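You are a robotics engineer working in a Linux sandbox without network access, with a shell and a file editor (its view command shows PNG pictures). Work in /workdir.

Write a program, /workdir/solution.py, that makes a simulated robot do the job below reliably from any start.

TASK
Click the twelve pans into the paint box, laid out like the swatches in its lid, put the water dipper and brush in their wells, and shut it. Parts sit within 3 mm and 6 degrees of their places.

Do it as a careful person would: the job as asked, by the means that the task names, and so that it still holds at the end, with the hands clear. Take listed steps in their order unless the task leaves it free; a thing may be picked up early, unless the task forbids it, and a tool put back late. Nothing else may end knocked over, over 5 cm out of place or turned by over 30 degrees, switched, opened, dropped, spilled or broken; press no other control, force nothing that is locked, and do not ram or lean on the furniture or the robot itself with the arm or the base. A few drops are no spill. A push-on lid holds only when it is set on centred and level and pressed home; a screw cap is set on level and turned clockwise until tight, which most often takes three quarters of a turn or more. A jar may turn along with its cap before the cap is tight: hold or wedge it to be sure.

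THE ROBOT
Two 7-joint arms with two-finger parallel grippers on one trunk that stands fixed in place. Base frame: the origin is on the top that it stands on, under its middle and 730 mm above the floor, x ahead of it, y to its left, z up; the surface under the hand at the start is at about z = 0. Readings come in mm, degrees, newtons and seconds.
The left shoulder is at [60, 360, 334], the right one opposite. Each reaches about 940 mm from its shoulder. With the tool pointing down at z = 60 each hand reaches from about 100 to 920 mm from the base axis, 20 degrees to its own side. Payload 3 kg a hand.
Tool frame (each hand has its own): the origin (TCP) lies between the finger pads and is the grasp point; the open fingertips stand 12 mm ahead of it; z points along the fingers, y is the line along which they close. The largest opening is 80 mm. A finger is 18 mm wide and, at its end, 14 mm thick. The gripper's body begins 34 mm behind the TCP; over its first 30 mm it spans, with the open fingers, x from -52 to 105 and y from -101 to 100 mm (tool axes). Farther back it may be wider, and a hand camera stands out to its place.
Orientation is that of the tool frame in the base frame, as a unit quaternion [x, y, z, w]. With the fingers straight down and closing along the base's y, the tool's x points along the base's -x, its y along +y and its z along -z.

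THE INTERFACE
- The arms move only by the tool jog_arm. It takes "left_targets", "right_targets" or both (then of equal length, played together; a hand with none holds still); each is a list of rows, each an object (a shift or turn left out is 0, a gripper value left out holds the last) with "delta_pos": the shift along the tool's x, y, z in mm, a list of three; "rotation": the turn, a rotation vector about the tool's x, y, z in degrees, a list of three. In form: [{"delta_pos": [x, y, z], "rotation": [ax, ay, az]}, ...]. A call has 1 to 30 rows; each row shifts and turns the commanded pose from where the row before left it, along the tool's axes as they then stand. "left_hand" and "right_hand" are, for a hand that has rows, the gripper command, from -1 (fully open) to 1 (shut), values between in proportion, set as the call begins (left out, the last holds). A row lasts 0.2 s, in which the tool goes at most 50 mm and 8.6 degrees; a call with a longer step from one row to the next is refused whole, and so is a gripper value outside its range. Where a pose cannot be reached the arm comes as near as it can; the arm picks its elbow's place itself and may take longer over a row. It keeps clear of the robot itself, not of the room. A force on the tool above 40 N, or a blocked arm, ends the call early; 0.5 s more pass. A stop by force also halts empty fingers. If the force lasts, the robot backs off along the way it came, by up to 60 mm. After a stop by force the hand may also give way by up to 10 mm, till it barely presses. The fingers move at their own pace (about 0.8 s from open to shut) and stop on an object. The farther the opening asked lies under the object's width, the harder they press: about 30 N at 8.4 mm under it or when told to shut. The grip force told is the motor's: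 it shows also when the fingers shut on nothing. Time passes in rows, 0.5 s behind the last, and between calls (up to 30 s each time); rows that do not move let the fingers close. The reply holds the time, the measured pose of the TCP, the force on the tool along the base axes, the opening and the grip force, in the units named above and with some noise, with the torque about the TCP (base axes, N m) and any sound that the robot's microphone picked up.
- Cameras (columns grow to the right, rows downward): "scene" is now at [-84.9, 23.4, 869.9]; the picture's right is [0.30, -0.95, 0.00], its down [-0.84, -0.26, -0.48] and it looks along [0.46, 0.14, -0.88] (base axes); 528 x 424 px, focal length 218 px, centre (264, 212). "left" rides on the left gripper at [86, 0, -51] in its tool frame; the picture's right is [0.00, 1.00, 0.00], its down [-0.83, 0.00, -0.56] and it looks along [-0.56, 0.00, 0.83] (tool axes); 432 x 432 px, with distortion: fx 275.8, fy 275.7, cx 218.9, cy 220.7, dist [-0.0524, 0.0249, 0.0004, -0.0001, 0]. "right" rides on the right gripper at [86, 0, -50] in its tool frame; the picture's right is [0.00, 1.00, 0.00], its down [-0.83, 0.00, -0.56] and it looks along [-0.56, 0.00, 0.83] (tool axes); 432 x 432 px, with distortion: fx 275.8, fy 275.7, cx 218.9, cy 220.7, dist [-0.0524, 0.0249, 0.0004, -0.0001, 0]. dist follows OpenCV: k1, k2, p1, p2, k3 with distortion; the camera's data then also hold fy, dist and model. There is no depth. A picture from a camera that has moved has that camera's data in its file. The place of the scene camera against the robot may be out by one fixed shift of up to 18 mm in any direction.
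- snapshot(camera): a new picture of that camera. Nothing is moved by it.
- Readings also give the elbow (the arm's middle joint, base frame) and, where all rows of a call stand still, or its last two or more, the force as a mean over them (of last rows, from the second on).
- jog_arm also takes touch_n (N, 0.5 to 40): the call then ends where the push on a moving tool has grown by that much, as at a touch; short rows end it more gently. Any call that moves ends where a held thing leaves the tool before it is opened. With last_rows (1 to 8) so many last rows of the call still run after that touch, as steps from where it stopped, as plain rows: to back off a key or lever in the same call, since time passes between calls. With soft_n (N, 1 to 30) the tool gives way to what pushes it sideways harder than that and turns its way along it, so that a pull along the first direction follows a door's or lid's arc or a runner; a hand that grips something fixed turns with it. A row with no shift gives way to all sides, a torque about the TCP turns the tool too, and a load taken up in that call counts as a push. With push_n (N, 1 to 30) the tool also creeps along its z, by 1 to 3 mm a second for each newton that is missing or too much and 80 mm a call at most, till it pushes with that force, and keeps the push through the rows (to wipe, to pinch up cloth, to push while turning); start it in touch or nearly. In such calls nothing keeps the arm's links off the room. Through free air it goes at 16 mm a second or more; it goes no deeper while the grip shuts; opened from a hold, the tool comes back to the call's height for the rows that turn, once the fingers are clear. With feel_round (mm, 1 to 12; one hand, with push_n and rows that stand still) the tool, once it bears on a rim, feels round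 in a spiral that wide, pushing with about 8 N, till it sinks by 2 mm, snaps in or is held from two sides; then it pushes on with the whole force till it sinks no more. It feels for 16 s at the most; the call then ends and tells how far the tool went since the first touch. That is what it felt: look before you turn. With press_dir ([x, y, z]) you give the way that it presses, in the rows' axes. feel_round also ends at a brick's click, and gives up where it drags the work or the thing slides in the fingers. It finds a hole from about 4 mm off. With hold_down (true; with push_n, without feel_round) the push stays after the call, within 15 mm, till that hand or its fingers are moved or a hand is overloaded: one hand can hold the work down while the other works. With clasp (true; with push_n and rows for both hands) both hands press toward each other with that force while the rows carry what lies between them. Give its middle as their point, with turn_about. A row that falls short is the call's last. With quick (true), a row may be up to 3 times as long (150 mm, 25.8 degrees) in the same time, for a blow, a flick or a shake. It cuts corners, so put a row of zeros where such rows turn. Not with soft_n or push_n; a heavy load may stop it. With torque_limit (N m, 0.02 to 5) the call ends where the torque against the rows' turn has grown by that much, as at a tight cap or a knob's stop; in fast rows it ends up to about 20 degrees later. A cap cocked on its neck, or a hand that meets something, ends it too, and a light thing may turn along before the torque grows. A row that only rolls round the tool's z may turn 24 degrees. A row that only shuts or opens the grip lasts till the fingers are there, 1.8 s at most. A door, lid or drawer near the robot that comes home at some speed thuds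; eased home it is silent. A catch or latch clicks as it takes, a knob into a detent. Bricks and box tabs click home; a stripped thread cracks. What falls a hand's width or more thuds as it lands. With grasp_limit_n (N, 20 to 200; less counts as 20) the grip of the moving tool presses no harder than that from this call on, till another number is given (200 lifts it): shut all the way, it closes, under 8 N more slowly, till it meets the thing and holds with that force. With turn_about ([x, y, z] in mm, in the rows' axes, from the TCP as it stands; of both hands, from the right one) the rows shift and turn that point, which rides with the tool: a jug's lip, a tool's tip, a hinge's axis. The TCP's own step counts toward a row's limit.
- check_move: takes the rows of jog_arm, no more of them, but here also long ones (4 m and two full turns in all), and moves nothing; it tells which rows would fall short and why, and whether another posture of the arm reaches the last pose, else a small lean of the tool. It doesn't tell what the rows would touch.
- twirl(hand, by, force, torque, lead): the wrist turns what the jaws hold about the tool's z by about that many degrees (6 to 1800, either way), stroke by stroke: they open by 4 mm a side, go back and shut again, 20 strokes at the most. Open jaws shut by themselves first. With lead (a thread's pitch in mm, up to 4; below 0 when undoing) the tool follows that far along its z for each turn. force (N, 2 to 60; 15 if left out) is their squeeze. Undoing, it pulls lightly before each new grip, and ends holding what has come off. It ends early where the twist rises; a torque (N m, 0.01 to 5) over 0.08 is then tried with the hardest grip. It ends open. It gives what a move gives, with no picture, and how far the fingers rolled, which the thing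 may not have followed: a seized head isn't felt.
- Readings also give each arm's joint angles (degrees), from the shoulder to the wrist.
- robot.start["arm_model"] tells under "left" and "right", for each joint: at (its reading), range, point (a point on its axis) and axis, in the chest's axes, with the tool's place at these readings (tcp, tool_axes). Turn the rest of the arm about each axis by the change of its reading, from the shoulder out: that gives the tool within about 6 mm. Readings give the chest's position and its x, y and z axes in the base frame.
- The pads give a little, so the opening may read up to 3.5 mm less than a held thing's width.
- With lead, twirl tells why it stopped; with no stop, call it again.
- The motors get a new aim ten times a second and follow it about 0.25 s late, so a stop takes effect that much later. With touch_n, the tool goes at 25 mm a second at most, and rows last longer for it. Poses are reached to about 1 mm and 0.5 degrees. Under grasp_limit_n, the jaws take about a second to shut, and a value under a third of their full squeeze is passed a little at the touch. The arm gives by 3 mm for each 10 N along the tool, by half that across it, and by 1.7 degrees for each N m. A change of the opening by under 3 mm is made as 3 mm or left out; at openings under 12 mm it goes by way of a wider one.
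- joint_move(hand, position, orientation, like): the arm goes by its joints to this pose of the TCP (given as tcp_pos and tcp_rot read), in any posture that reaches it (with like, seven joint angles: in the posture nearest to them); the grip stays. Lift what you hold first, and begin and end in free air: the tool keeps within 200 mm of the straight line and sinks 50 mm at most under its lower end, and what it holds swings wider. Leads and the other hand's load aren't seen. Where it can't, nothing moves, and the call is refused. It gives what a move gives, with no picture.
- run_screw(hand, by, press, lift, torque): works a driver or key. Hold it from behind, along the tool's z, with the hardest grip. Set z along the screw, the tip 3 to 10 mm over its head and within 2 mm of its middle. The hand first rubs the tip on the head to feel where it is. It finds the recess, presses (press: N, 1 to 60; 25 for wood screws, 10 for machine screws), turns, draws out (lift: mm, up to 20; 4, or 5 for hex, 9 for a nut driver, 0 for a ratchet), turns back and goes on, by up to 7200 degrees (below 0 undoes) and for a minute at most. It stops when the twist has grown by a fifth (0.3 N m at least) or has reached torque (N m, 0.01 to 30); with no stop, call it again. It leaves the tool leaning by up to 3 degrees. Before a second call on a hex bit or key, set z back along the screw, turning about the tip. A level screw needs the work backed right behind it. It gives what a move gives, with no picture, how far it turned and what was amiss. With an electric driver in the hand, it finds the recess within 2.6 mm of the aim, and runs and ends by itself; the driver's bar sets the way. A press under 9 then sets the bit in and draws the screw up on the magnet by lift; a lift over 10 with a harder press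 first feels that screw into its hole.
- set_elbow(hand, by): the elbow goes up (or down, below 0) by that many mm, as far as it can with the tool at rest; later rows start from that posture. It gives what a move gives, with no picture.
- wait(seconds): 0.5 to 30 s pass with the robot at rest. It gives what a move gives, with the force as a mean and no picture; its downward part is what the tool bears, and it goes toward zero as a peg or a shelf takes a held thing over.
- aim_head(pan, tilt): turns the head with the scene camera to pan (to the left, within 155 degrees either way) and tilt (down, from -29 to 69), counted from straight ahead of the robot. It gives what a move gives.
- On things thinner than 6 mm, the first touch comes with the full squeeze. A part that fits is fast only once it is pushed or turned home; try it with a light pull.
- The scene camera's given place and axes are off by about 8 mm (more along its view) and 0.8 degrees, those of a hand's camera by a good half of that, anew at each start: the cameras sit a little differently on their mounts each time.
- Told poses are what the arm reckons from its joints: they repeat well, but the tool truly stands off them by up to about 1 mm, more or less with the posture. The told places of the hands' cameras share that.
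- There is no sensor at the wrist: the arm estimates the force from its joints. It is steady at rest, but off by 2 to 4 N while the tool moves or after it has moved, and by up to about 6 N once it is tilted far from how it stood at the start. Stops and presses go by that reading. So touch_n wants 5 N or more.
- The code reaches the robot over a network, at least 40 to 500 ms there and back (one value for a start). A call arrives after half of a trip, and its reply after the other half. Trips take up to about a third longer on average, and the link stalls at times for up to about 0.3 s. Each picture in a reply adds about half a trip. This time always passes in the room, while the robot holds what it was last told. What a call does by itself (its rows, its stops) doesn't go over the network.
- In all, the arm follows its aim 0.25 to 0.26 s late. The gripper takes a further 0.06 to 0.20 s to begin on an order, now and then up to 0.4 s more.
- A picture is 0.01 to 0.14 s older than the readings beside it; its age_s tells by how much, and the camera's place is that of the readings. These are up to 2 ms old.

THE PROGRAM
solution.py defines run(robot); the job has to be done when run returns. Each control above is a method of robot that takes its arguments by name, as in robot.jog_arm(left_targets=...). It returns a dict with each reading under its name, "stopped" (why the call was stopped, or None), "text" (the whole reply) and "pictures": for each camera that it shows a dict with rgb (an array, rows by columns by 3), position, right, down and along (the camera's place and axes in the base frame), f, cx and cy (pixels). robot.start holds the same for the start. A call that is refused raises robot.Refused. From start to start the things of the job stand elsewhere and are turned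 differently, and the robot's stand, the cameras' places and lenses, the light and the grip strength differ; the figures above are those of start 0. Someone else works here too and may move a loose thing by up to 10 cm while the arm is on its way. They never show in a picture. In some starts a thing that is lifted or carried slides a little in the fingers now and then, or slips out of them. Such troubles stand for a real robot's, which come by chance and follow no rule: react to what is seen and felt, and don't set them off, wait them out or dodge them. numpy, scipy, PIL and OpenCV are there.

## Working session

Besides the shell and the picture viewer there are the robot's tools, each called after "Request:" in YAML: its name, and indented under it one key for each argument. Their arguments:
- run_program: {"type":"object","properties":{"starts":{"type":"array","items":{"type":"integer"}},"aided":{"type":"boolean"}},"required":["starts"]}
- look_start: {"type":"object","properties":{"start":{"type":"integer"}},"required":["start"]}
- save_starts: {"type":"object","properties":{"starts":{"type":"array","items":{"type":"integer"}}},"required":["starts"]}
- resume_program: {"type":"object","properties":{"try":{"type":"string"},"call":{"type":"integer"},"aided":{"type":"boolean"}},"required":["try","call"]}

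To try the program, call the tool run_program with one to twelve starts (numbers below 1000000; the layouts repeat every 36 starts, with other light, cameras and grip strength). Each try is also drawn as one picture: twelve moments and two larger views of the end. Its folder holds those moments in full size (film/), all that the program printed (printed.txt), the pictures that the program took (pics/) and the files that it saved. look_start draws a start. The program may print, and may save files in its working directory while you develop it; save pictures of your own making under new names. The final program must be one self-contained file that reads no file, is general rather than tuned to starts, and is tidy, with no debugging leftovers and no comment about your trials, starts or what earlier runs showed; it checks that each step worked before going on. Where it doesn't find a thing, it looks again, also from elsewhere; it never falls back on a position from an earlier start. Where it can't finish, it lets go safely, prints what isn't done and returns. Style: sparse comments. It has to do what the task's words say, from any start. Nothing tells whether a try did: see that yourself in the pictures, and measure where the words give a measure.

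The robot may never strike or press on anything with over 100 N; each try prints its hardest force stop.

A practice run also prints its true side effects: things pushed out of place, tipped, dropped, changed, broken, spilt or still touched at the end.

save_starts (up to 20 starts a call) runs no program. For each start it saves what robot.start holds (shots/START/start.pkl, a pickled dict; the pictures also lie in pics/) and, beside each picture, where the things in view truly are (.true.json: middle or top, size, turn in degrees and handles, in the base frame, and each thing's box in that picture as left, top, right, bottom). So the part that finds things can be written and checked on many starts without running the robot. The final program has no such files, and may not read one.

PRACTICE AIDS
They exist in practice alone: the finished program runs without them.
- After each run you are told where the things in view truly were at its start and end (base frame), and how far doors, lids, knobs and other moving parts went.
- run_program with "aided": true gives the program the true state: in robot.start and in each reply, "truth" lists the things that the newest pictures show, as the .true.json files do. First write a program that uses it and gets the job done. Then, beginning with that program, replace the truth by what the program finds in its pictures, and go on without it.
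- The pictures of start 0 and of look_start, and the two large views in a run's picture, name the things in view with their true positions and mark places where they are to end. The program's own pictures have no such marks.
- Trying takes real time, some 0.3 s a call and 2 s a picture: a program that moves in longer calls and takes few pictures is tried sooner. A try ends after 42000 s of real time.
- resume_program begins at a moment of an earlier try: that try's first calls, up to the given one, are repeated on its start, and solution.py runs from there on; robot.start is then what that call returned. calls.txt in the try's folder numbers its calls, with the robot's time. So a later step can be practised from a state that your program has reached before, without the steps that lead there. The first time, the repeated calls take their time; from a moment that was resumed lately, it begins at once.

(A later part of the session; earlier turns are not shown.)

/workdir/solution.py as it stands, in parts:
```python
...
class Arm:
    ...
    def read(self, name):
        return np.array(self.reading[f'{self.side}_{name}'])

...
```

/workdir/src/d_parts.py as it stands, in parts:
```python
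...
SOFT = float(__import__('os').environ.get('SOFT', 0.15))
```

```bash
cd /workdir && cat src/d_parts.py && grep -n "BURNT_OUT" -B3 -A4 src/c_vision.py
```

```text
# The parts

OUTLINE, CREASE, RIM, PAINT = range(4)
# evidence grows with the length of edge that is borne out; match is the share on the worst side
Fit = collections.namedtuple('Fit', 'pose evidence match')
Swatches = collections.namedtuple('Swatches', 'shares burnt')


class Shape:
    """A part's bounds and edges; each edge is (start, end, face normal, face normal, kind)."""

    def __init__(self, name, half, edges, attitudes):
        self.name, self.half, self.attitudes = name, np.array(half), attitudes
        rows, kinds = [], []
        for start, end, first, second, kind in edges:
            n = int(np.ceil(norm(end - start) / 4))
            rows += [(start + (end - start) * (i + 0.5) / n, (end - start) / n, first, second)
                     for i in range(n)]
            kinds += [kind] * n
        self.points, self.spans, self.first, self.second = np.swapaxes(rows, 0, 1)
        self.kinds = np.array(kinds)

    def block(self, T, grow=0.0):
        return block(-self.half - grow, self.half + grow, T)

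    def depth(self, R):
        """How far the part reaches below its centre."""
        return np.abs(R[..., 2, :]) @ self.half

    def edges(self, T, eye):
        """Points, spans, outward directions and how plainly each edge should show."""
        Rt, p = np.swapaxes(T[..., :3, :3], -1, -2), T[..., None, :3, 3]
        sight = unit((eye - p) @ T[..., :3, :3] - self.points)
        a, b = dot(sight, self.first), dot(sight, self.second)
        crease = (self.kinds == CREASE) & (a > 0.15) & (b > 0.15)
        weight = np.where(self.kinds == PAINT, a > 0.25, (a * b < 0) + 0.5 * crease)
        outward = self.second + self.first * (self.kinds != PAINT)[:, None]
        return self.points @ Rt + p, self.spans @ Rt, outward @ Rt, weight


def attitudes(yaws, *leans):
    return np.concatenate([turn(EZ, yaws) @ turn(axis, lean) for axis, lean in leans])


def pan_shape(shaded=False):
    """In the hand's shade only the side that faces the camera is brighter than the paint."""
    x, y, top, foot, edges = 9.5, 15.0, 5.9, -5.7, []
    for out, reach, side in ((EX, x, y), (-EX, x, y), (EY, y, x), (-EY, y, x)):
        along = np.cross(EZ, out)
        for inset, z, face, kind in ((0, top, EZ, OUTLINE if shaded else RIM), (0, foot, -EZ, CREASE),
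                                     (1.15, top, out if shaded else EZ, PAINT)):
            middle, half = out * (reach - inset) + z * EZ, along * (side - 1 - inset)
            edges.append((middle - half, middle + half, face, out, kind))
        corner = out * reach + along * side
        edges.append((corner - 5 * EZ, corner + 5 * EZ, out, along, CREASE))
    leans = [(EY, a) for a in (20, 38, 56, 74, 90)] + [(EX, a) for a in (18, 35, 90)]
    leans += [(EY + s * k * EX, a) for s in (-1, 1) for k, a in ((1, 24), (0.4, 35), (0.2, 55))]
    level = attitudes(np.arange(0, 180, 7.5), (EY, 0), (EY, 180))
    return Shape('pan', (x, y, 6.5), edges,
                 np.concatenate([level, attitudes(np.arange(0, 360, 10.0), *leans)]))


def turned_edges(axis, across, sides, profile, rings):
    """Edges of a body of revolution: profile is (from, radius, to, radius), a ring (at, radius, face, kind)."""
    spokes = turn(axis, np.arange(sides + 1) * 360 / sides) @ across
    facets = unit(spokes[:-1] + spokes[1:])
    edges = []
    for i, (spoke, facet) in enumerate(zip(spokes, facets)):
        for a, ra, b, rb in profile:
            slope = axis * (ra - rb) / (b - a)
            edges.append((a * axis + ra * spoke, b * axis + rb * spoke,
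                          unit(facet + slope), unit(facets[i - 1] + slope), OUTLINE))
        for at, r, face, kind in rings:
            edges.append((at * axis + r * spoke, at * axis + r * spokes[i + 1],
                          face * axis if face else facet, facet, kind))
    return edges


def dipper_shape():
    rings = ((8.5, 17.0, 1, CREASE), (8.5, 15.6, 1, PAINT), (-7.5, 17.0, -1, CREASE))
    leans = attitudes(np.arange(0, 360, 20.0), (EY, 20), (EY, 90))
    return Shape('dipper', (17.0, 17.0, 8.5), turned_edges(EZ, EX, 24, [(-7, 17, 8, 17)], rings),
                 np.concatenate([attitudes([0.0], (EY, 0), (EY, 180)), leans]))


def brush_shape():
    profile = ((-75, 2.7, -61, 6), (-61, 6, 20, 6), (20, 6, 29, 4.5),
               (53.5, 3.2, 60, 4.1), (60, 4.1, 67, 2.9), (67, 2.9, 75, 0.3))
    rings = ((-75, 2.7, -1, CREASE), (29, 4.4, 0, CREASE), (53.5, 3.2, 0, CREASE))
    return Shape('brush', (75.0, 6.35, 5.5), turned_edges(EX, EY, 12, profile, rings),
                 attitudes(np.arange(0, 360, 1.5), (EY, 0)))


PAN, DIPPER, BRUSH = pan_shape(), dipper_shape(), brush_shape()
HELD_PAN = pan_shape(shaded=True)
HANDLE = grid(np.linspace(-58, 18, 20), (-2, 2), [4])
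PAINT_PATCH = grid(np.linspace(-5, 5, 5), np.linspace(-10, 10, 9), [6.5])


def rate(view, shape, poses, shifts, occluders):
    """How well the picture's edges bear out each pose at each shift."""
    centre = poses[:, :3, 3].mean(0)
    frame, distance = swing(EZ, view.eye - centre), norm(view.eye - centre)

    def flat(points):
        c = (points - view.eye) @ frame
        return c[..., :2] * -distance / c[..., 2:]

    points, spans, outward, weight = shape.edges(poses, view.eye)
    at, moved = flat(points), np.round(flat(centre + shifts)).astype(int)
    n = int(np.abs(at).max() + np.abs(moved).max()) + 3
    cells = centre + np.moveaxis(np.mgrid[-n:n + 1, -n:n + 1], 0, -1) @ frame[:, :2].T
    uv = view.project(cells)
    patch = sample(cv2.GaussianBlur(view.rgb, (0, 0), 0.4 * view.focal[0] / distance), uv)
    seen = view.shows(uv) & ~hidden(view.eye, cells + 12 * frame[:, 2], occluders)
    level = 0.045 * (cv2.blur(patch.mean(2), (9, 9)) + 30)
    gx, gy = np.gradient(np.dstack([patch, patch.min(2)]) / level[..., None], axis=(0, 1))
    maps = np.zeros((2, 16) + seen.shape, np.float32)
    for k, (c, s, _) in enumerate(turn(EZ, np.arange(16) * 22.5) @ EX):
        rise, skew = np.float32(c) * gx + np.float32(s) * gy, np.float32(c) * gy - np.float32(s) * gx
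        for m, g in enumerate((0.6 * (norm(rise[..., :3]) - 1.5 * norm(skew[..., :3])),
                               rise[..., 3] - 1.5 * np.abs(skew[..., 3]))):
            g = np.maximum(g, 0) / (np.maximum(g, 0) + 1)
            maps[m, k] = seen * (0.3 * g + 0.7 * cv2.dilate(g, np.ones((3, 3))) - 0.35)
    span = flat(points + spans) - at
    normal = span[..., ::-1] * (1, -1)
    normal *= np.sign(dot(normal, flat(points + outward) - at))[..., None]
    sector = np.round(np.arctan2(normal[..., 1], normal[..., 0]) * 8 / np.pi).astype(int) % 16
    cell = np.round(at).astype(int) + n
    index = np.ravel_multi_index((1 * (shape.kinds == PAINT), sector, cell[..., 0], cell[..., 1]), maps.shape)
    values = maps.ravel()[index[..., None] + moved @ (2 * n + 1, 1)]
    return (np.float32(weight * norm(span))[:, None] @ values)[:, 0]


def part_edges(view, shape, T, reach, occluders):
    """Measure a part's edges: points, pulls, misses in pixels, strengths and lengths."""
    points, spans, outward, weight = shape.edges(T, view.eye)
    uv, along, out = view.across(points, unit(spans), outward)
    length = weight * norm(np.cross(spans, unit(points - view.eye)))
    use = (length > 0.3) & view.shows(uv) & ~hidden(view.eye, points, occluders)
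    span = max(reach * view.focal[0] / norm(view.eye - T[:3, 3]), 1.7)
    offsets, kinds = search_offsets(span), shape.kinds[:, None]
    change = 0.6 * norm(steps(view.rgb, uv, along, out, offsets))
    rise = steps(view.white, uv, along, out, offsets)
    response = np.where(kinds == PAINT, rise, change * ((kinds != RIM) | (rise < 0)))
    miss, strength = peaks(response * (1 - 0.3 * (offsets / span) ** 2), offsets)
    strength = (np.maximum(strength, 0) / (0.035 * (sample(view.grey, uv) + 30))) ** 2
    return [a[use] for a in (points, view.pull(points, out), miss, strength / (strength + 1), length)]


def fit_part(views, shape, guess, sigmas, occluders=(), axes=np.eye(3), reaches=(2.5, 1.6, 1.0, 1.0)):
    """Refine a part's pose, which may stray from the guess by the sigmas along and about the axes."""
    frame = start = pose(axes, guess[:3, 3])
    for i, reach in enumerate(reaches):
        T = frame @ inv(start) @ guess
        points, pull, miss, strength, length = (
            np.concatenate(a) for a in zip(*(part_edges(v, shape, T, reach, occluders) for v in views)))
        if i < len(reaches) - 1:
            weight = strength * np.sqrt(length / 4)
            J = jacobian(pull, points, frame) * weight[:, None]
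            frame = frame @ twist(robust_step(J, miss * weight, 0.5 * reach, np.array(sigmas, float) ** -2,
                                              untwist(inv(frame) @ start)))
    merit = strength / (1 + (miss / norm(pull) / 0.8) ** 4)
    sides = length * np.maximum(RING[::3] @ unit(pull).T, 0) ** 2
    return Fit(T, dot(length, merit - 0.35), ((sides @ merit + 1) / (sides.sum(1) + 5)).min())


def search_part(views, shape, poses, shifts, sigmas, occluders=(), axes=np.eye(3)):
    """The best fit that grows out of the best rated poses."""
    scores = sum(rate(view, shape, poses, shifts, occluders) for view in views)
    best, fits = scores.max(1), []
    for _ in range(6):
        k = best.argmax()
        if fits and best[k] < 0.5 * scores.max():
            break
        guess = shifted(poses[k], shifts[scores[k].argmax()])
        fits.append(fit_part(views, shape, guess, sigmas, occluders, axes))
        best[(np.abs(poses - poses[k]).max((1, 2)) < 0.2)] = -np.inf
    return max(fits, key=lambda fit: fit.evidence)


def saliency(view, occluders):
    """How much each pixel stands out, in hue or by its brightness, from all the bare ground around it."""
    logs = np.log(view.rgb + 12)
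    r, g, b = np.moveaxis(logs, 2, 0)
    features = np.dstack([r - g, b - (r + g) / 2, logs.mean(2) - 4.7, view.covered(occluders, 2)])
    shrink = min(view.eye[2] / 800, 0.5)
    small = cv2.resize(features, None, fx=shrink, fy=shrink, interpolation=cv2.INTER_AREA)
    ground = cv2.medianBlur(np.clip(small * 100 + 128, 0, 255).astype(np.uint8), 25)
    least = np.inf
    for dx, dy in grid((-13, 0, 13), (-13, 0, 13)):
        near = cv2.warpAffine(ground, np.array([[1, 0, dx], [0, 1, dy]]) / shrink, tuple(view.size),
                              borderMode=cv2.BORDER_REPLICATE)
        odd = features - (near.astype(np.float32) - 128) / 100
        least = np.minimum(least, norm(odd[..., :2]) + 0.5 * np.maximum(odd[..., 2] - 0.15, 0)
                           + np.maximum(-odd[..., 3], 0))
    return np.clip((least - 0.05) / 0.15, 0, 1)


def find_spots(views, occluders):
    """Places where something small lies, the plainest first."""
    (low, high), cell = AREA, 2.0
    image, _ = plan_view(views, lambda view: saliency(view, occluders), 13.0, low, high, cell, occluders)
    image = cv2.GaussianBlur(image, (0, 0), 3.5) - cv2.GaussianBlur(image, (0, 0), 12)
    tops = np.argwhere((image == cv2.dilate(image, np.ones((13, 13)))) & (image > 0.08))
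    return sorted(((image[i, j], np.array([i, j]) * cell + low) for i, j in tops), key=lambda s: -s[0])


def blueness(view):
    return np.clip((view.rgb[..., 2] - view.rgb[..., :2].max(2)) / (view.grey + 10) * 8, 0, 1)


def find_handle(views, height, occluders):
    """Where the brush's middle may lie, judging by its blue handle."""
    image, _ = plan_view(views, blueness, height, AREA[0], AREA[1], 2.0, occluders)
    bands = ((-5, 0, 1.0), (4, 9, -1.0))
    _, x, y, yaw = best_frames(image, np.array([50.0, 5.0]), bands, np.arange(0, 180, 4.0), AREA[0], 2.0)[0]
    return [(x, y, height) + turn(EZ, yaw) @ EX * ahead for ahead in (23, -23)]


def read_swatches(view, box):
    """The swatches' linear colours as shares of the paper's brightness; None unless all are plain."""
    def colours(centres, half):
        patch = grid(*(np.linspace(-h, h, 5) for h in half), [0])
        uv = view.project(apply(lid_frame(box, LID_OPEN), centres[:, None] + patch))
        rgb = sample(view.rgb, uv)
        return np.median(rgb, 1), view.shows(uv).all() and rgb.std(1).max() < 22

    paint, plain = colours(SWATCHES, (5, 9))
    paper, _ = colours(SWATCHES * (1, 0, 1) + SWATCHES.mean(0) * EY, (6, 3))
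    shares = (paint / paper.mean(1, keepdims=True)) ** 2.2
    return Swatches(shares, paint > BURNT_OUT) if plain and np.median(shares.min(1)) < 0.5 else None


def colour_costs(view, T, swatches):
    """How badly each swatch explains a pan's paint, allowing for shade, glare and burnt-out pixels."""
    paint = np.median(sample(view.rgb, view.project(apply(T, PAINT_PATCH))), 0)
    edge = PAN.kinds == PAINT
    rim = PAN.points[edge, None] + np.linspace(0, 1.4, 5)[:, None] * PAN.second[edge, None]
    white = (np.median(sample(view.grey, view.project(apply(T, rim))).max(1)) / 255) ** 2.2
    white *= np.exp(norm(view.eye - T[:3, 3]) / 1000)
    light, glare = grid(np.linspace(-3.3, 3.3, 67), np.linspace(0, 0.8, 25) ** 2).T
    gain = np.exp(light * (0.3 + swatches.burnt.mean()))
    linear = white * (gain[:, None] * swatches.shares[:, None] + glare[:, None])
    miss = (255 * np.minimum(linear, 1) ** (1 / 2.2) - paint) / (3 + 0.025 * paint.max())
    miss[swatches.burnt[:, None] & (miss < 0)] *= SOFT
    return np.sqrt((dot(miss, miss) + light ** 2 + glare / 0.04).min(1))
SOFT = float(__import__('os').environ.get('SOFT', 0.15))
1-# Pictures
2-
3:BURNT_OUT = 246
4-
5-
6-def sample(image, uv, interpolation=cv2.INTER_LINEAR):
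7-    flat = uv.reshape(len(uv), -1, 2).astype(np.float32)
--
207-    points, normals = apply(box, edges[:, 0]), edges[:, 1] @ box[:3, :3].T
208-    uv, along, out = view.across(points, np.cross(box[:3, 2], normals), normals)
209-    occluders = contents(box, filled) + ([] if view.load is None else list(placed([view.load], view.tool)))
210:    legible = sample(cv2.erode(view.grey, np.ones((5, 5))), uv) < BURNT_OUT - 10
211-    use = view.shows(uv) & (rim | legible & (dot(view.eye - points, normals) > 0))
212-    use &= ~hidden(view.eye, points + 2.5 * paint[:, None] * EZ, occluders, 1.5)
213-    if not use.any():
214-        return np.zeros((0, 3)), np.zeros((0, 3)), np.zeros(0), rim[use]
```

```bash
cd /workdir && python3 - <<'E'
p='src/d_parts.py'
s=open(p).read()
s=s.replace("SOFT = float(__import__('os').environ.get('SOFT', 0.15))\n","").replace("SOFT = float(__import__('os').environ.get('SOFT', 0.15))","")
s=s.replace("*= SOFT","*= 0.15").replace("np.exp(light * (0.3 + swatches.burnt.mean()))","np.exp(0.3 * light)")
open(p,'w').write(s)
E
tail -8 src/d_parts.py; cat dev/build.sh; dev/build.sh dev; wc solution.py; diff -r src dev/src_run027
```

```text
    white = (np.median(sample(view.grey, view.project(apply(T, rim))).max(1)) / 255) ** 2.2
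    white *= np.exp(norm(view.eye - T[:3, 3]) / 1000)
    light, glare = grid(np.linspace(-3.3, 3.3, 67), np.linspace(0, 0.8, 25) ** 2).T
    gain = np.exp(0.3 * light)
    linear = white * (gain[:, None] * swatches.shares[:, None] + glare[:, None])
    miss = (255 * np.minimum(linear, 1) ** (1 / 2.2) - paint) / (3 + 0.025 * paint.max())
    miss[swatches.burnt[:, None] & (miss < 0)] *= 0.15
    return np.sqrt((dot(miss, miss) + light ** 2 + glare / 0.04).min(1))
#!/bin/bash
cd /workdir
python3 - "$1" <<'P'
import sys,glob,re
s='\n\n\n'.join(open(f).read().strip('\n') for f in sorted(glob.glob('src/*.py')))+'\n'
if sys.argv[1]=='final': s=''.join(l for l in s.splitlines(True) if not l.rstrip().endswith('#D'))
else: s+=open('dev/hook.py').read()
if sys.argv[1] not in('dev','final'): s+=open('dev/%s.py'%sys.argv[1]).read()
open('solution.py','w').write(s); compile(s,'solution.py','exec'); print(len(s.splitlines()),'lines')
P
2009 lines
 2009 11875 96602 solution.py
diff -r src/c_vision.py dev/src_run027/c_vision.py
3,5d2
< BURNT_OUT = 246
< 
< 
210,211c207
<     legible = sample(cv2.erode(view.grey, np.ones((5, 5))), uv) < BURNT_OUT - 10
<     use = view.shows(uv) & (rim | legible & (dot(view.eye - points, normals) > 0))
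---
>     use = view.shows(uv) & (rim | (dot(view.eye - points, normals) > 0))
diff -r src/d_parts.py dev/src_run027/d_parts.py
6d5
< Swatches = collections.namedtuple('Swatches', 'shares burnt')
222c221
<     """The swatches' linear colours as shares of the paper's brightness; None unless all are plain."""
---
>     """Each swatch's linear colour as a share of the paper's brightness; None unless all are plain."""
227c226
<         return np.median(rgb, 1), view.shows(uv).all() and rgb.std(1).max() < 22
---
>         return (np.median(rgb, 1) / 255) ** 2.2, view.shows(uv).all() and rgb.std(1).max() < 22
231,232c230,231
<     shares = (paint / paper.mean(1, keepdims=True)) ** 2.2
<     return Swatches(shares, paint > BURNT_OUT) if plain and np.median(shares.min(1)) < 0.5 else None
---
>     swatches = paint / paper.mean(1, keepdims=True)
>     return swatches if plain and swatches.min(1).max() < 0.7 else None
236c235
<     """How badly each swatch explains a pan's paint, allowing for shade, glare and burnt-out pixels."""
---
>     """How badly each swatch explains a pan's paint, allowing for shade and glare."""
242,247c241,246
<     light, glare = grid(np.linspace(-3.3, 3.3, 67), np.linspace(0, 0.8, 25) ** 2).T
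<     gain = np.exp(0.3 * light)
<     linear = white * (gain[:, None] * swatches.shares[:, None] + glare[:, None])
<     miss = (255 * np.minimum(linear, 1) ** (1 / 2.2) - paint) / (3 + 0.025 * paint.max())
<     miss[swatches.burnt[:, None] & (miss < 0)] *= 0.15
<     return np.sqrt((dot(miss, miss) + light ** 2 + glare / 0.04).min(1))
---
>     light, glare = grid(np.linspace(-1, 1, 41), np.linspace(0, 0.8, 25) ** 2).T
>     linear = white * (np.exp(light)[:, None] * swatches[:, None] + glare[:, None])
>     miss = norm(255 * np.minimum(linear, 1) ** (1 / 2.2) - paint) / (3 + 0.025 * paint.max())
>     return np.sqrt((miss ** 2 + (light / 0.3) ** 2 + glare / 0.04).min(1))
> 
> 
```

```bash
cd /workdir && cat src/f_job.py
```

```text
# Grasps

HOVER = 40.0
MOST_ATTEMPTS = 70
DETOUR, OTHER_ARM = 12.0, 7.0
GRIP_HEIGHT = {PAN: 12.0, DIPPER: 11.0, BRUSH: 9.7}
PLAY = {PAN: 1.0, DIPPER: 1.8, BRUSH: 2.8}
SET_DOWN_LEANS = np.arange(-21.0, 46.0, 6.0)
NUDGES = ((0, 0), (0, 0), (0.7, 0), (-0.7, 0), (0, 0.7), (0, -0.7), (1.4, 0), (-1.4, 0))


def seating_grasps(shape):
    """Tool poses in the part's frame from which it can go straight into its seat, with their costs."""
    spin, along = grid(np.arange(0, 360, 15 if shape is DIPPER else 180),
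                       (-14, 2, -30) if shape is BRUSH else (0,)).T
    grasps = pose(turn(EZ, spin) @ DOWN, along[:, None] * EX + GRIP_HEIGHT[shape] * EZ)
    return grasps, np.abs(along - along[0]) / 8


def bite(shape, grasps, across):
    """How much of the pads, from 0 to 1, has two opposite faces of a box-shaped part between them."""
    pads = grid(np.arange(-7.5, 8, 3), [0], np.arange(-1, 11, 2.2))
    points = grasps[:, None, :3, 3] + pads @ np.swapaxes(grasps[:, :3, :3], 1, 2)
    closing, outside = grasps[:, None, :3, 1], 0
    for face in np.array([-1, 1]) * dot(np.abs(across), shape.half):
        met = points + closing * ((face - points @ across) / (closing @ across))[..., None]
        outside = np.maximum(outside, (np.abs(met) - shape.half).max(-1))
    return np.maximum(1 - outside / 5, 0).mean(1)


def undercut(grasps, up):
    """How far both pads reach below a part's middle."""
    x, y, z, origin = (up @ grasps[:, :3]).T
    return 7.5 * np.abs(x) - 6 * np.abs(y) - TIP * z - origin


def fetching_grasps(shape, T):
    """Grasps that only serve to bring a part into the open and set it upright, with their costs."""
    skews, backs, lifts = (0, -12, 12, -24, 24, -39, 39), (7, 11), (0, 2.5, 5)
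    if shape is PAN:
        frames = [(frame, side * along, cost + 3 * abs(side)) for side in (0, -1, 1)
                  for frame, along, cost in ((np.eye(3), 6, 0), (turn(EZ, 90), 11, 1.5), (turn(EX, 90), 10, 3))]
    elif shape is DIPPER:
        frames, skews = [(turn(EZ, spin), 0, 0) for spin in range(0, 180, 15)], (0,)
    else:
        frames = [(np.eye(3), along, abs(along + 14) / 10) for along in (-14, 10, -35, -52, 38)]
        skews, backs, lifts = skews + (-55, 55), (7,), np.arange(0, 8, 0.8)
    flip, pitch, roll, skew, back, lift = grid(
        (0, 180), np.arange(0, 360, 7.5), (0, -12, 12, -24, 24), skews, backs, lifts).T
    up, set_down_ups = T[2, :3], turn(EY, -SET_DOWN_LEANS) @ -EZ
    skewed, turned = turn(up, skew), turn(EZ, flip) @ turn(EY, pitch) @ turn(EX, roll)
    grasps, costs = [], []
    for frame, along, cost in frames:
        R = skewed @ frame @ turned
        tools = backed(pose(R, along * np.cross(frame[:, 1], up) + lift[:, None] * up), back[:, None])
        lean = angle_between(R[:, :, 2], -up)
        reach = TIP + 2 - undercut(tools, up) if shape is BRUSH else back - lift * (R[:, :, 2] @ up)
        tilt_left = angle_between(R[:, None, 2], set_down_ups).min(1)
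        total = (cost + lean / 15 + np.abs(roll) / 4 + np.abs(skew) / 5 + (reach - 7) / 3
                 + tilt_left / 6 + 8 * (tilt_left > 40) + (shape is BRUSH) * np.abs(skew) * lean / 150)
        good = (lean < 55) & (reach >= 7) & (reach < TIP)
        firmness = bite(shape, tools[good], frame[:, 1]) if shape is PAN else 1.0
        grasps.append(tools[good])
        costs.append(total[good] + 25 * np.maximum(0.55 - firmness, 0))
    return np.concatenate(grasps), np.concatenate(costs)


def width_across(shape, grasps):
    across = np.abs(grasps[..., :3, 1])
    if shape is DIPPER:
        return 2 * (shape.half[0] * norm(across[..., :2]) + shape.half[2] * across[..., 2])
    if shape is BRUSH:
        return (12.5 + 18 * across[..., 0]) / norm(across[..., 1:])
    return 2 * across @ shape.half


def grasp_options(part):
    """Grasps in the part's frame, finger openings, costs, and whether each serves for seating."""
    seating, cheap = seating_grasps(part.shape)
    fetching, dear = fetching_grasps(part.shape, part.pose)
    grasps, costs = np.concatenate([seating, fetching]), np.r_[cheap, dear + DETOUR]
    direct = np.arange(len(grasps)) < len(seating)
    if part.failures > 1:
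        costs = costs + np.random.default_rng(part.failures).uniform(0, 12, len(costs)) + DETOUR * direct
    width = width_across(part.shape, grasps)
    openings = np.ceil(np.r_[width + 14, width + 6])
    return np.r_[grasps, grasps], openings, np.r_[costs, costs + 6], np.r_[direct, direct]


def lid_sweep(along, flip, tilt, aside):
    """Tool poses in the box's frame that take the lid's edge between the open fingers and lead it down."""
    poses = []
    for angle in np.linspace(LID_OPEN + 4, 12, 15):
        lowering = np.clip((110 - angle) / 50, 0, 1)
        corner = apply(lid_frame(np.eye(4), angle), (along, LID_LENGTH, -LID_DEPTH * (1 - lowering)))
        R = turn(EX, np.interp(angle, (12, LID_OPEN), (tilt, -tilt))) @ DOWN
        pad = (0, LID_CAGE / 2 * (1 - 2 * lowering), -2)
        poses.append(pose(R @ turn(EY, aside) @ turn(EZ, flip), corner - R @ pad))
    return np.array([backed(poses[0], 45)] + poses + [backed(poses[-1], 45)])


def lid_sweeps():
    ways = grid((-45, 45, -75, 75), (0, 180), (30, 20), (0, -15, 15, -30, 30))
    return np.array([lid_sweep(*way) for way in ways]), np.abs(ways) @ (0.1, 0, -0.3, 0.1)


def ways_into(seat):
    """Tool paths in the box's frame that end at a part in its seat, with their costs."""
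    grasps, costs = seating_grasps(seat.shape)
    return seat.pose @ np.stack([backed(grasps, HOVER), grasps], 1), costs


class Hand:
    """Takes loose parts up and sets them down."""

    def __init__(self, scene, arm):
        self.scene, self.arm = scene, arm
        self.part = self.held = None

    def hold(self, part, held):
        self.part, self.held = part, held
        self.arm.load = part.shape.block(held)

    def let_go(self, wider):
        self.arm.load = self.part = None
        self.arm.grip(min(self.arm.opening + wider, 80))

    def approaches(self, part, grasps, openings, costs):
        sizes, size_of = np.unique(openings, return_inverse=True)
        bodies = np.array([hand_blocks(size) for size in sizes])[size_of]
        goals = part.pose @ grasps
        return np.stack([backed(goals, HOVER), goals], 1), costs, bodies, self.scene.obstacles(part), 1.0

    def effort(self, part):
        """How awkward the best grasp of a part is for this hand."""
        return self.arm.effort(*self.approaches(part, *grasp_options(part)[:3]))

    def last_look(self, part):
        """The part's pose as the camera has it from just above the grasp."""
        scene = self.scene
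        if self.arm is not scene.arm:
            return part.pose
        view = scene.camera.shoot()
        fit = fit_part([view] + part.views[:2], part.shape, part.pose, (1, 1, 0.5, 0.3, 0.3, 2),
                       scene.occluders(part))
        note('  hover', untwist(inv(part.pose) @ fit.pose), fit.match, fit.pose[:3, 3])  #D
        if not scene.borne_out(part, fit.pose, [view]) and part.failures < 2:
            raise Trouble(f'the {part.shape.name} does not lie as it did')
        return fit.pose

    def reach_down(self, goal):
        arm = self.arm
        for _ in range(2):
            if arm.move(goal, step=5, touch_n=8) or norm(arm.tool[:3, 3] - goal[:3, 3]) < 2:
                return
        arm.move(backed(arm.command, HOVER))
        raise Trouble('the fingers met something on their way down')

    def pick(self, part):
        """Take a part up; True if the grasp serves for seating it."""
        arm, shape = self.arm, part.shape
        grasps, openings, costs, direct = grasp_options(part)
        k = arm.begin_any(*self.approaches(part, grasps, openings, costs))
        if k is None:
            raise Trouble(f'no way to take hold of a {shape.name}')
        note('grasp', arm.side, 'direct' if direct[k] else 'FETCH', untwist(grasps[k]), 'cost', costs[k], 'lean', angle_between((part.pose @ grasps[k])[:3, 2], -EZ), arm.joints)  #D
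        arm.grip(openings[k])
        lying = self.last_look(part)
        goal = lying @ grasps[k]
        arm.move(backed(goal, 24))
        goal = shifted(goal, np.clip(arm.command[:3, 3] - arm.tool[:3, 3], -1, 1) * 0.5)
        self.reach_down(goal)
        arm.grip(0)
        width = width_across(shape, grasps[k])
        note('  gripped', arm.opening, width, arm.tool[:3, 3] - goal[:3, 3])  #D
        if arm.opening < 4.5:
            arm.grip(openings[k])
            arm.move(backed(arm.command, HOVER))
            raise Trouble(f'the fingers missed a {shape.name}')
        held = inv(arm.tool) @ lying
        if shape is DIPPER:
            held = pose(swing(-EZ, held[:3, 2]) @ DOWN, held[:3, 3])
        if shape is BRUSH and not direct[k]:
            held = pose(swing(held[:3, 0], held[:3, 0] * (1, 0, 1))) @ held
        self.scene.parts.remove(part)
        self.hold(part, pose(held[:3, :3], held[:3, 3] * (1, 0, 1)))
        arm.move(shifted(backed(arm.command, 4), 4 * EZ), backed(arm.command, HOVER), step=12)
        return direct[k] and abs(arm.opening + 0.8 - width) < 2.5

    def set_down(self):
        """Put the held part, as upright as the grasp allows, on a free place within easy reach."""
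        arm, scene, shape = self.arm, self.scene, self.part.shape
        spots = apply(scene.board, grid(np.arange(-330, 331, 30), np.arange(-75, 136, 30), [0]))
        spots = spots[spots[:, 0] > 220]
        tall = np.array(scene.box_blocks() + list(ROBOT_FEET))
        room = np.minimum(distance_to(spots, np.array(scene.loose_blocks() + list(tall))).min(1),
                          distance_to(spots + 40 * EZ, tall).min(1) - 40)
        awkward = (np.maximum(norm(shape.half) + 50 - room, 0) / 2 + norm(spots - arm.tool[:3, 3]) / 100
                   + scene.out_of_the_way(spots) / 5)
        spot, yaw, lean = grid(np.argsort(awkward)[:12], np.arange(0, 360, 30), SET_DOWN_LEANS).T
        spot = spot.astype(int)
        R = turn(EZ, yaw) @ DOWN @ turn(EY, lean) @ self.held[:3, :3]
        rests = pose(R, spots[spot] + shape.depth(R)[:, None] * EZ)
        goals = rests @ inv(self.held)
        costs = awkward[spot] + angle_between(R[:, :, 2], EZ) / 3
        paths = np.stack([shifted(goals, HOVER * EZ), shifted(goals, 3 * EZ)], 1)
        k = arm.begin_any(paths, costs, arm.body(min(arm.opening + 14, 80)), scene.obstacles(), 2.0)
        if k is None:
            raise Trouble(f'no place to set a {shape.name} down')
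        note('set down', rests[k][:3, 3], 'lean', lean[k], 'tilt', angle_between(R[k, :, 2], EZ))  #D
        arm.move(shifted(goals[k], 12 * EZ), step=15)
        arm.touch(-EZ, 13, step=2)
        scene.parts.append(Part(shape, rests[k], self.part.colours))
        self.let_go(14)
        arm.move(shifted(backed(arm.command, HOVER), 5 * EZ), step=15)
        arm.grip(80)

    def drag(self, part):
        """Bear on a part with shut fingertips and draw it toward more room; False if there is no way."""
        arm, scene, shape, centre = self.arm, self.scene, part.shape, part.pose[:3, 3]
        obstacles, shifts = scene.obstacles(part), 32 * RING[::3]
        walls = np.array([b for b in np.r_[obstacles, ROBOT_FEET] if corners(b)[:, 2].max() > centre[2]])
        now, soon, then = (clearance(placed([shape.block(part.pose)], pose(p=share * shifts)), walls, 60.0)
                           for share in (0, 0.3, 1))
        gain = then - now + (scene.out_of_the_way(centre) - scene.out_of_the_way(centre + shifts)) / 2
        ways = np.flatnonzero((gain > 8) & (np.minimum(soon, then) > np.minimum(now - 0.5, 2)))
        if len(ways) == 0:
            return False
        way, yaw, lean = grid(ways, np.arange(0, 360, 20), (0, -20, 20, -40, 40, -55)).T
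        way, R = way.astype(int), turn(EZ, yaw) @ DOWN @ turn(EY, lean)
        edge = TIP * R[:, :, 2] - 9 * np.sign(lean)[:, None] * R[:, :, 0]
        goals = pose(R, centre + shape.depth(part.pose[:3, :3]) * EZ - edge)
        paths = np.stack([backed(goals, HOVER), goals, shifted(goals, shifts[way])], 1)
        arm.grip(0)
        k = arm.begin_any(paths, np.abs(lean) / 10 - gain[way] / 2, arm.body(), obstacles, 1.0)
        if k is None:
            return False
        note('DRAG', shape.name, centre, shifts[way[k]], 'lean', lean[k], 'gain', gain[way[k]])  #D
        arm.move(backed(shifted(goals[k], 4 * EZ), 6), shifted(goals[k], 4 * EZ), step=12)
        arm.touch(-EZ, 12, step=1.5)
        bearing = shifted(arm.command, -2 * EZ)
        arm.move(bearing, shifted(bearing, shifts[way[k]]), step=4)
        note('  dragged', arm.tool[:3, 3] - goals[k, :3, 3], arm.force)  #D
        arm.move(shifted(arm.command, 7 * EZ), backed(shifted(arm.command, 7 * EZ), HOVER), step=12)
        arm.grip(80)
        return True

    def recover(self):
        """Free the hand after a step that failed."""
        arm = self.arm
        if arm.load is not None:
            with contextlib.suppress(Dropped):
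                arm.move(shifted(arm.command, 20 * EZ), step=10)
                self.set_down()
        if self.part:
            self.scene.leads.append(np.r_[arm.tool[:2, 3], 13.0])
            self.part = None
        arm.move(shifted(arm.command, 15 * EZ))
        arm.grip(80)

    def withdraw(self):
        arm = self.arm
        if arm.load is not None:
            arm.load = None
            arm.touch(-EZ, arm.tool[2, 3], step=4)
            self.let_go(10)
        arm.move(shifted(backed(arm.command, 40), EZ * max(120 - arm.command[2, 3], 0)))


# The job

class Job:
    def __init__(self, robot):
        self.scene = scene = Scene(robot)
        self.arm, self.camera = scene.arm, scene.camera
        self.hand, self.helper = Hand(scene, scene.arm), Hand(scene, Arm(robot, 'right', scene.obstacles))
        self.slides, self.attempts, self.shut = collections.Counter(), 0, False

    def check_hold(self, view):
        """See how far the held part has slid down in the fingers; False if it is not to be relied on."""
        part, held, tool = self.hand.part, self.hand.held, view.tool
        fits = [fit_part([view], HELD_PAN if part.shape is PAN else part.shape, tool @ shifted(held, slide * EZ),
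                         (0.15, 0.6, 1.5, 0.3, 0.8, 1), axes=tool[:3, :3], reaches=(1.6, 1, 1))
                for slide in (0, 1.5, 3)]
        fit = max(fits, key=lambda fit: fit.evidence + 8 * (fit is fits[0]))
        slide = (inv(tool) @ fit.pose - held)[:3, 3]
        note('  held', untwist(pose(DOWN) @ held), 'slide', slide, rotvec((inv(tool) @ fit.pose @ inv(held))[:3, :3]), np.array([f.evidence for f in fits]))  #D
        if fit.evidence < (15 if abs(slide[2]) < 1 else 35) or not -1.5 < slide[2] < 4:
            return False
        self.hand.hold(part, shifted(held, slide * (0, 0.5, 1)))
        return True

    def carry_over(self, seat, held):
        """Bring the held part over its seat; tell the seat's pose in the box as it will be entered."""
        arm, scene = self.arm, self.scene
        homes = seat.pose @ pose(turn(EZ, [0] if seat.shape is BRUSH else [0, 180]))
        goals = scene.box @ homes @ inv(held)
        paths = np.stack([shifted(goals, 20 * scene.box[:3, 2]), goals], 1)
        costs = np.abs((inv(scene.box) @ goals @ self.camera.mount)[:, 0, 3]) / 60
        k = arm.begin_any(paths, costs, arm.body(), np.array(scene.furniture()), 1.0)
        if k is None:
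            raise Trouble(f'no way to carry a {seat.shape.name} to its well')
        return homes[k]

    def insert(self, k):
        """Lower the held part into its seat, looking and feeling for the way in."""
        arm, scene, seat, shape = self.arm, self.scene, SEATS[k], SEATS[k].shape
        home = self.carry_over(seat, self.hand.held)
        arm.sounds = ''
        for nudge in NUDGES:
            view = self.camera.shoot()
            if not scene.track_box(view):
                home = self.carry_over(seat, self.hand.held)
                continue
            if not self.check_hold(view) and self.slides[k] < 3:
                self.slides[k] += 1
                raise Trouble(f'the {shape.name} has slid in the fingers')
            up = scene.box[:3, 2]
            goal = scene.box @ shifted(home, (*nudge, 0)) @ inv(self.hand.held)
            above = shifted(goal, up * (WELL_DEPTH + 2))
            height = max(dot(arm.command[:3, 3] - above[:3, 3], up), 3)
            arm.move(shifted(above, up * height), above, step=6)
            arm.settle(above, 0.25)
            note('  above', (arm.tool[:3, 3] - above[:3, 3]) @ scene.box[:3, :3], rotvec(above[:3, :3].T @ arm.tool[:3, :3]))  #D
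            for _ in range(2):
                arm.touch(-up, dot(arm.tool[:3, 3] - goal[:3, 3], up) + 1.0)
                left = dot(arm.tool[:3, 3] - goal[:3, 3], up)
                note('  touch', (arm.tool[:3, 3] - goal[:3, 3]) @ scene.box[:3, :3], arm.force)  #D
                if left < WELL_DEPTH - 1.7 * (shape is not BRUSH):
                    return
            note('  BLOCKED', nudge)  #D
            arm.move(shifted(arm.command, 6 * up), step=6)
        raise Trouble(f'a {shape.name} would not go into its well')

    def press_on(self, point, sound, limit):
        """Press on a point of the box with shut fingertips; tell how high above it they were stopped."""
        arm, box = self.arm, self.scene.box
        up = box[:3, 2]
        goal = pose(swing(arm.command[:3, 2], -up) @ arm.command[:3, :3], apply(box, point) + TIP * up)
        arm.move(shifted(goal, 10 * up), step=15)
        arm.grip(0)
        arm.move(shifted(goal, 5 * up))
        for _ in range(2):
            arm.touch(-up, dot(arm.tool[:3, 3] - goal[:3, 3], up) + 4, step=1.5)
            height = dot(arm.tool[:3, 3] - goal[:3, 3], up)
            if height < 2.5:
                break
        note('  top', height, arm.sounds)  #D
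        if -3 < height < 3.5:
            arm.press(-up, sound, limit)
        arm.move(shifted(goal, 30 * up), step=15)
        return height

    def is_seated(self, k, view):
        scene, (shape, home) = self.scene, SEATS[k]
        others = contents(scene.box, scene.filled - {k})
        deck = block((*-BOX_HALF, -BOX_HEIGHT), (*BOX_HALF, -1), scene.box)
        fit = fit_part([view], shape, scene.box @ home, (1, 0.5, 1, 2, 2, 2), others + [deck], scene.box[:3, :3])
        off = untwist(inv(scene.box @ home) @ fit.pose)
        note('  seated', k, off, np.array(fit[1:]))  #D
        return fit.match > 0.25 and fit.evidence > 25 and norm(off[:3]) < PLAY[shape] and norm(off[3:]) < 5

    def examine(self, part):
        """Take a close look at a part, from a new side after each failure."""
        scene, place = self.scene, part.pose[:3, 3]
        distance = 180 if part.shape is BRUSH else 145
        facing = part.pose[:3, 2] * LEVEL * 0.7 + EZ
        if part.failures:
            facing = facing + 0.4 * turn(EZ, 130 * part.failures) @ EX
        views = [] if scene.on_box(place) else scene.look(place, distance, facing)
        if not scene.showing(views, place, part):
            views += scene.look_round(place, distance, next(scene.headings))
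        scene.review(views, part)

    def stow(self, part):
        """One attempt at bringing a part nearer to its seat."""
        scene = self.scene
        self.examine(part)
        if part not in scene.parts:
            return
        k, doubt = scene.seats_for_parts().get(part, (None, np.inf))
        note('STOW', part.shape.name, k, doubt, part.pose[:3, 3], len(part.colours), 't', self.arm.reading['t'])  #D
        if part.colours and doubt > 0.5 * (1 + part.failures * (PAN not in scene.missing())):
            if not scene.on_box(part.pose[:3, 3]):
                raise Trouble('the colour of a pan is in doubt')
            doubt = np.inf
        if k is not None:
            self.bring_box_to_hand(*ways_into(SEATS[k]))
        if np.isfinite(doubt) and scene.lies_in(part, k):
            self.carry_over(SEATS[k], inv(seating_grasps(part.shape)[0][0]))
            scene.parts.remove(part)
            self.secure(k)
        elif self.needs_helper(part):
            self.fetch(part)
        elif self.hand.pick(part) and np.isfinite(doubt):
            self.insert(k)
            self.secure(k)
        else:
            self.hand.set_down()
        if part.shape is PAN and not scene.free_seats(PAN):
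            self.bring_box_to_hand(*lid_sweeps())

    def needs_helper(self, part):
        """Whether the right hand is much better placed for a part; room is made for a stubborn one."""
        effort = self.hand.effort(part)
        if effort < DETOUR + OTHER_ARM:
            return False
        stubborn = part.failures > 0 if np.isinf(effort) else part.failures > 1 and not part.freed
        part.freed = stubborn and self.make_room(part)
        if part.freed:
            raise Trouble(f'a {part.shape.name} had to be freed first')
        if part.failures % 2 and np.isfinite(effort):
            return False
        return max(self.helper.effort(part), DETOUR + 3) + OTHER_ARM < effort

    def fetch(self, part):
        """Have the right hand bring a part within the left one's reach."""
        self.arm.park()
        try:
            self.helper.pick(part)
            self.helper.set_down()
        finally:
            self.helper.recover()
            self.helper.arm.park()

    def make_room(self, part):
        """Take a close neighbour away, drag the part, or slide the box; False if none of it would help."""
        scene, place = self.scene, part.pose[:3, 3]
        for other, bounds in zip(scene.parts, scene.loose_blocks()):
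            if other is not part and distance_to(place, bounds[None]) < 45 and self.hand.effort(other) < 2 * DETOUR:
                self.hand.pick(other)
                self.hand.set_down()
                return True
        if part.failures % 3 and self.hand.drag(part):
            return True
        blocks, shifts = np.array(scene.box_blocks()), scene.box_shifts([36])
        if len(shifts) == 0 or distance_to(place + 60 * EZ, blocks).min() > 130:
            return False
        self.draw_box(shifts[distance_to(place + 40 * EZ - shifts, blocks).min(1).argmax()])
        return True

    def bring_box_to_hand(self, paths, costs):
        """Slide the box, if need be, to where one of the tool paths in its frame can be followed."""
        scene = self.scene

        def effort(shift, margin):
            return self.arm.effort(shifted(scene.box, shift) @ paths, costs + norm(shift) / 10,
                                   hand_blocks(LID_CAGE), np.array(scene.furniture()), margin)

        for _ in range(3):
            if np.isfinite(effort(np.zeros(3), 4.0)):
                return
            shifts = scene.box_shifts([40, 70, 100, 130])
            efforts = [max(effort(share * shift, 6.0) for share in (0.9, 1)) for shift in shifts]
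            if np.isinf(efforts).all():
                return
            self.draw_box(shifts[np.argmin(efforts)])

    def draw_box(self, shift):
        """Slide the box by one of its pans, and click that home again."""
        arm, scene = self.arm, self.scene
        holds = [(k, way) for k in scene.filled if SEATS[k].shape is PAN for way in ways_into(SEATS[k])[0]]
        if not holds:
            return
        paths = np.array([[*scene.box @ way, shifted(scene.box @ way[1], shift)] for _, way in holds])
        costs = [norm(WELLS[k] - (0, 40)) / 10 for k, _ in holds]
        i = arm.begin_any(paths, costs, arm.body(), np.array(scene.furniture()), 1.0)
        if i is None or not scene.track_box(self.camera.shoot()):
            return
        k, (_, grasp) = holds[i]
        goal = scene.box @ grasp
        note('DRAW BOX', shift, k)  #D
        arm.grip(36)
        arm.sounds = ''
        arm.move(backed(goal, 12), step=15)
        arm.settle(backed(goal, 12), 0.5)
        self.hand.reach_down(goal)
        arm.grip(0)
        arm.move(shifted(arm.command, 0.7 * EZ), shifted(arm.command, shift + 0.7 * EZ), step=4.5)
        scene.box = arm.tool @ inv(grasp)
        self.secure(k, presses=3 if 'pop' in arm.sounds else 1)

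    def secure(self, k, presses=3):
        """Let go of a part in its seat, click it home if it is a pan, and see that it sits."""
        arm, scene, (shape, home) = self.arm, self.scene, SEATS[k]
        self.hand.let_go(5)
        arm.move(shifted(arm.command, scene.box[:3, 2] * (16 if shape is PAN else 45)), step=10)
        for _ in range(presses if shape is PAN else 0):
            if self.press_on(home[:3, 3] + shape.half[2] * EZ, 'snap', 34) > 3.5 or 'snap' in arm.sounds:
                break
        arm.grip(80)
        view = self.camera.shoot()
        scene.filled.add(k)
        scene.track_box(view)
        if not self.is_seated(k, view) and 'snap' not in arm.sounds:
            scene.strike_off(k)

    def next_part(self):
        """Strays on the box come first, then the pans, the nearest of them first."""
        scene, origin = self.scene, self.arm.tool[:3, 3]

        def turn_of(part):
            place = part.pose[:3, 3]
            stray = scene.on_box(place) and part.failures < 2
            rank = norm(place - origin) if part.shape is PAN else -part.evidence
            return not stray, (PAN, DIPPER, BRUSH).index(part.shape), part.failures, rank

        return min((part for part in scene.seats_for_parts() if part.failures < 8), default=None, key=turn_of)

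    def fill(self):
        scene, fruitless = self.scene, 0
        while self.attempts < MOST_ATTEMPTS:
            scene.follow_leads()
            part = self.next_part()
            if scene.missing() and fruitless < (1 if part and part.shape is PAN else 3):
                scene.search_everywhere(wary=fruitless == 0)
                fruitless += bool(scene.missing()) or fruitless > 0
                part = self.next_part()
            if part is None:
                return
            self.attempts += 1
            try:
                self.stow(part)
            except Trouble as trouble:
                print(f'Trying again: {trouble}.')
                part.failures += 1
                self.hand.recover()
                scene.check_box()

    def inspect(self):
        """Look the filled box over, and strike off what does not sit in its seat."""
        scene = self.scene
        doubtful = set(scene.filled)
        for lean, distance in ((0, 200), (20, 190), (-20, 190), (0, 150)):
            if not doubtful:
                break
            middle = apply(scene.box, [SEATS[k].pose[:3, 3] for k in doubtful]).mean(0)
            for view in scene.look(middle, distance, scene.box[:3, :3] @ turn(EX, lean) @ EZ):
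                scene.track_box(view)
                doubtful = {k for k in doubtful if not self.is_seated(k, view)}
        for k in doubtful:
            scene.strike_off(k)
        return not doubtful

    def shut_lid(self):
        arm, scene = self.arm, self.scene
        sweeps, costs = lid_sweeps()
        for attempt in range(3):
            if attempt == 0 or scene.regain_box():
                self.bring_box_to_hand(sweeps, costs)
            arm.grip(LID_CAGE)
            k = arm.begin_any(scene.box @ sweeps, costs, arm.body(), np.array(scene.furniture()), 2.0)
            if k is None:
                raise Trouble('the lid is out of reach')
            note('lid', k, costs[k], arm.joints)  #D
            arm.sounds = ''
            arm.move(*scene.box @ sweeps[k, 1:], step=11)
            height = self.press_on(np.array([0, 14 - BOX_HALF[1], LID_DEPTH]), 'click', 32)
            self.shut = height < 4 and 'click' in arm.sounds
            if self.shut:
                return
            arm.grip(80)
        raise Trouble('the lid did not click shut')

    def work(self):
        self.helper.arm.park()
        self.scene.explore()
        for _ in range(3):
            self.fill()
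            if self.inspect():
                break
        if len(self.scene.filled) == len(SEATS):
            self.shut_lid()

    def undone(self):
        counts = ((shape.name, len(self.scene.free_seats(shape))) for shape in (PAN, DIPPER, BRUSH))
        return [f'{n} {name} not in place' for name, n in counts if n] + ['lid not shut'] * (not self.shut)


def run(robot):
    job = Job(robot)
    for step in (job.work, job.helper.withdraw, job.hand.withdraw):
        try:
            step()
        except Exception as trouble:
            print(f'Stopped: {trouble}.')
    print('Not done: ' + ', '.join(job.undone()) + '.' if job.undone() else 'The paint box is filled and shut.')
```

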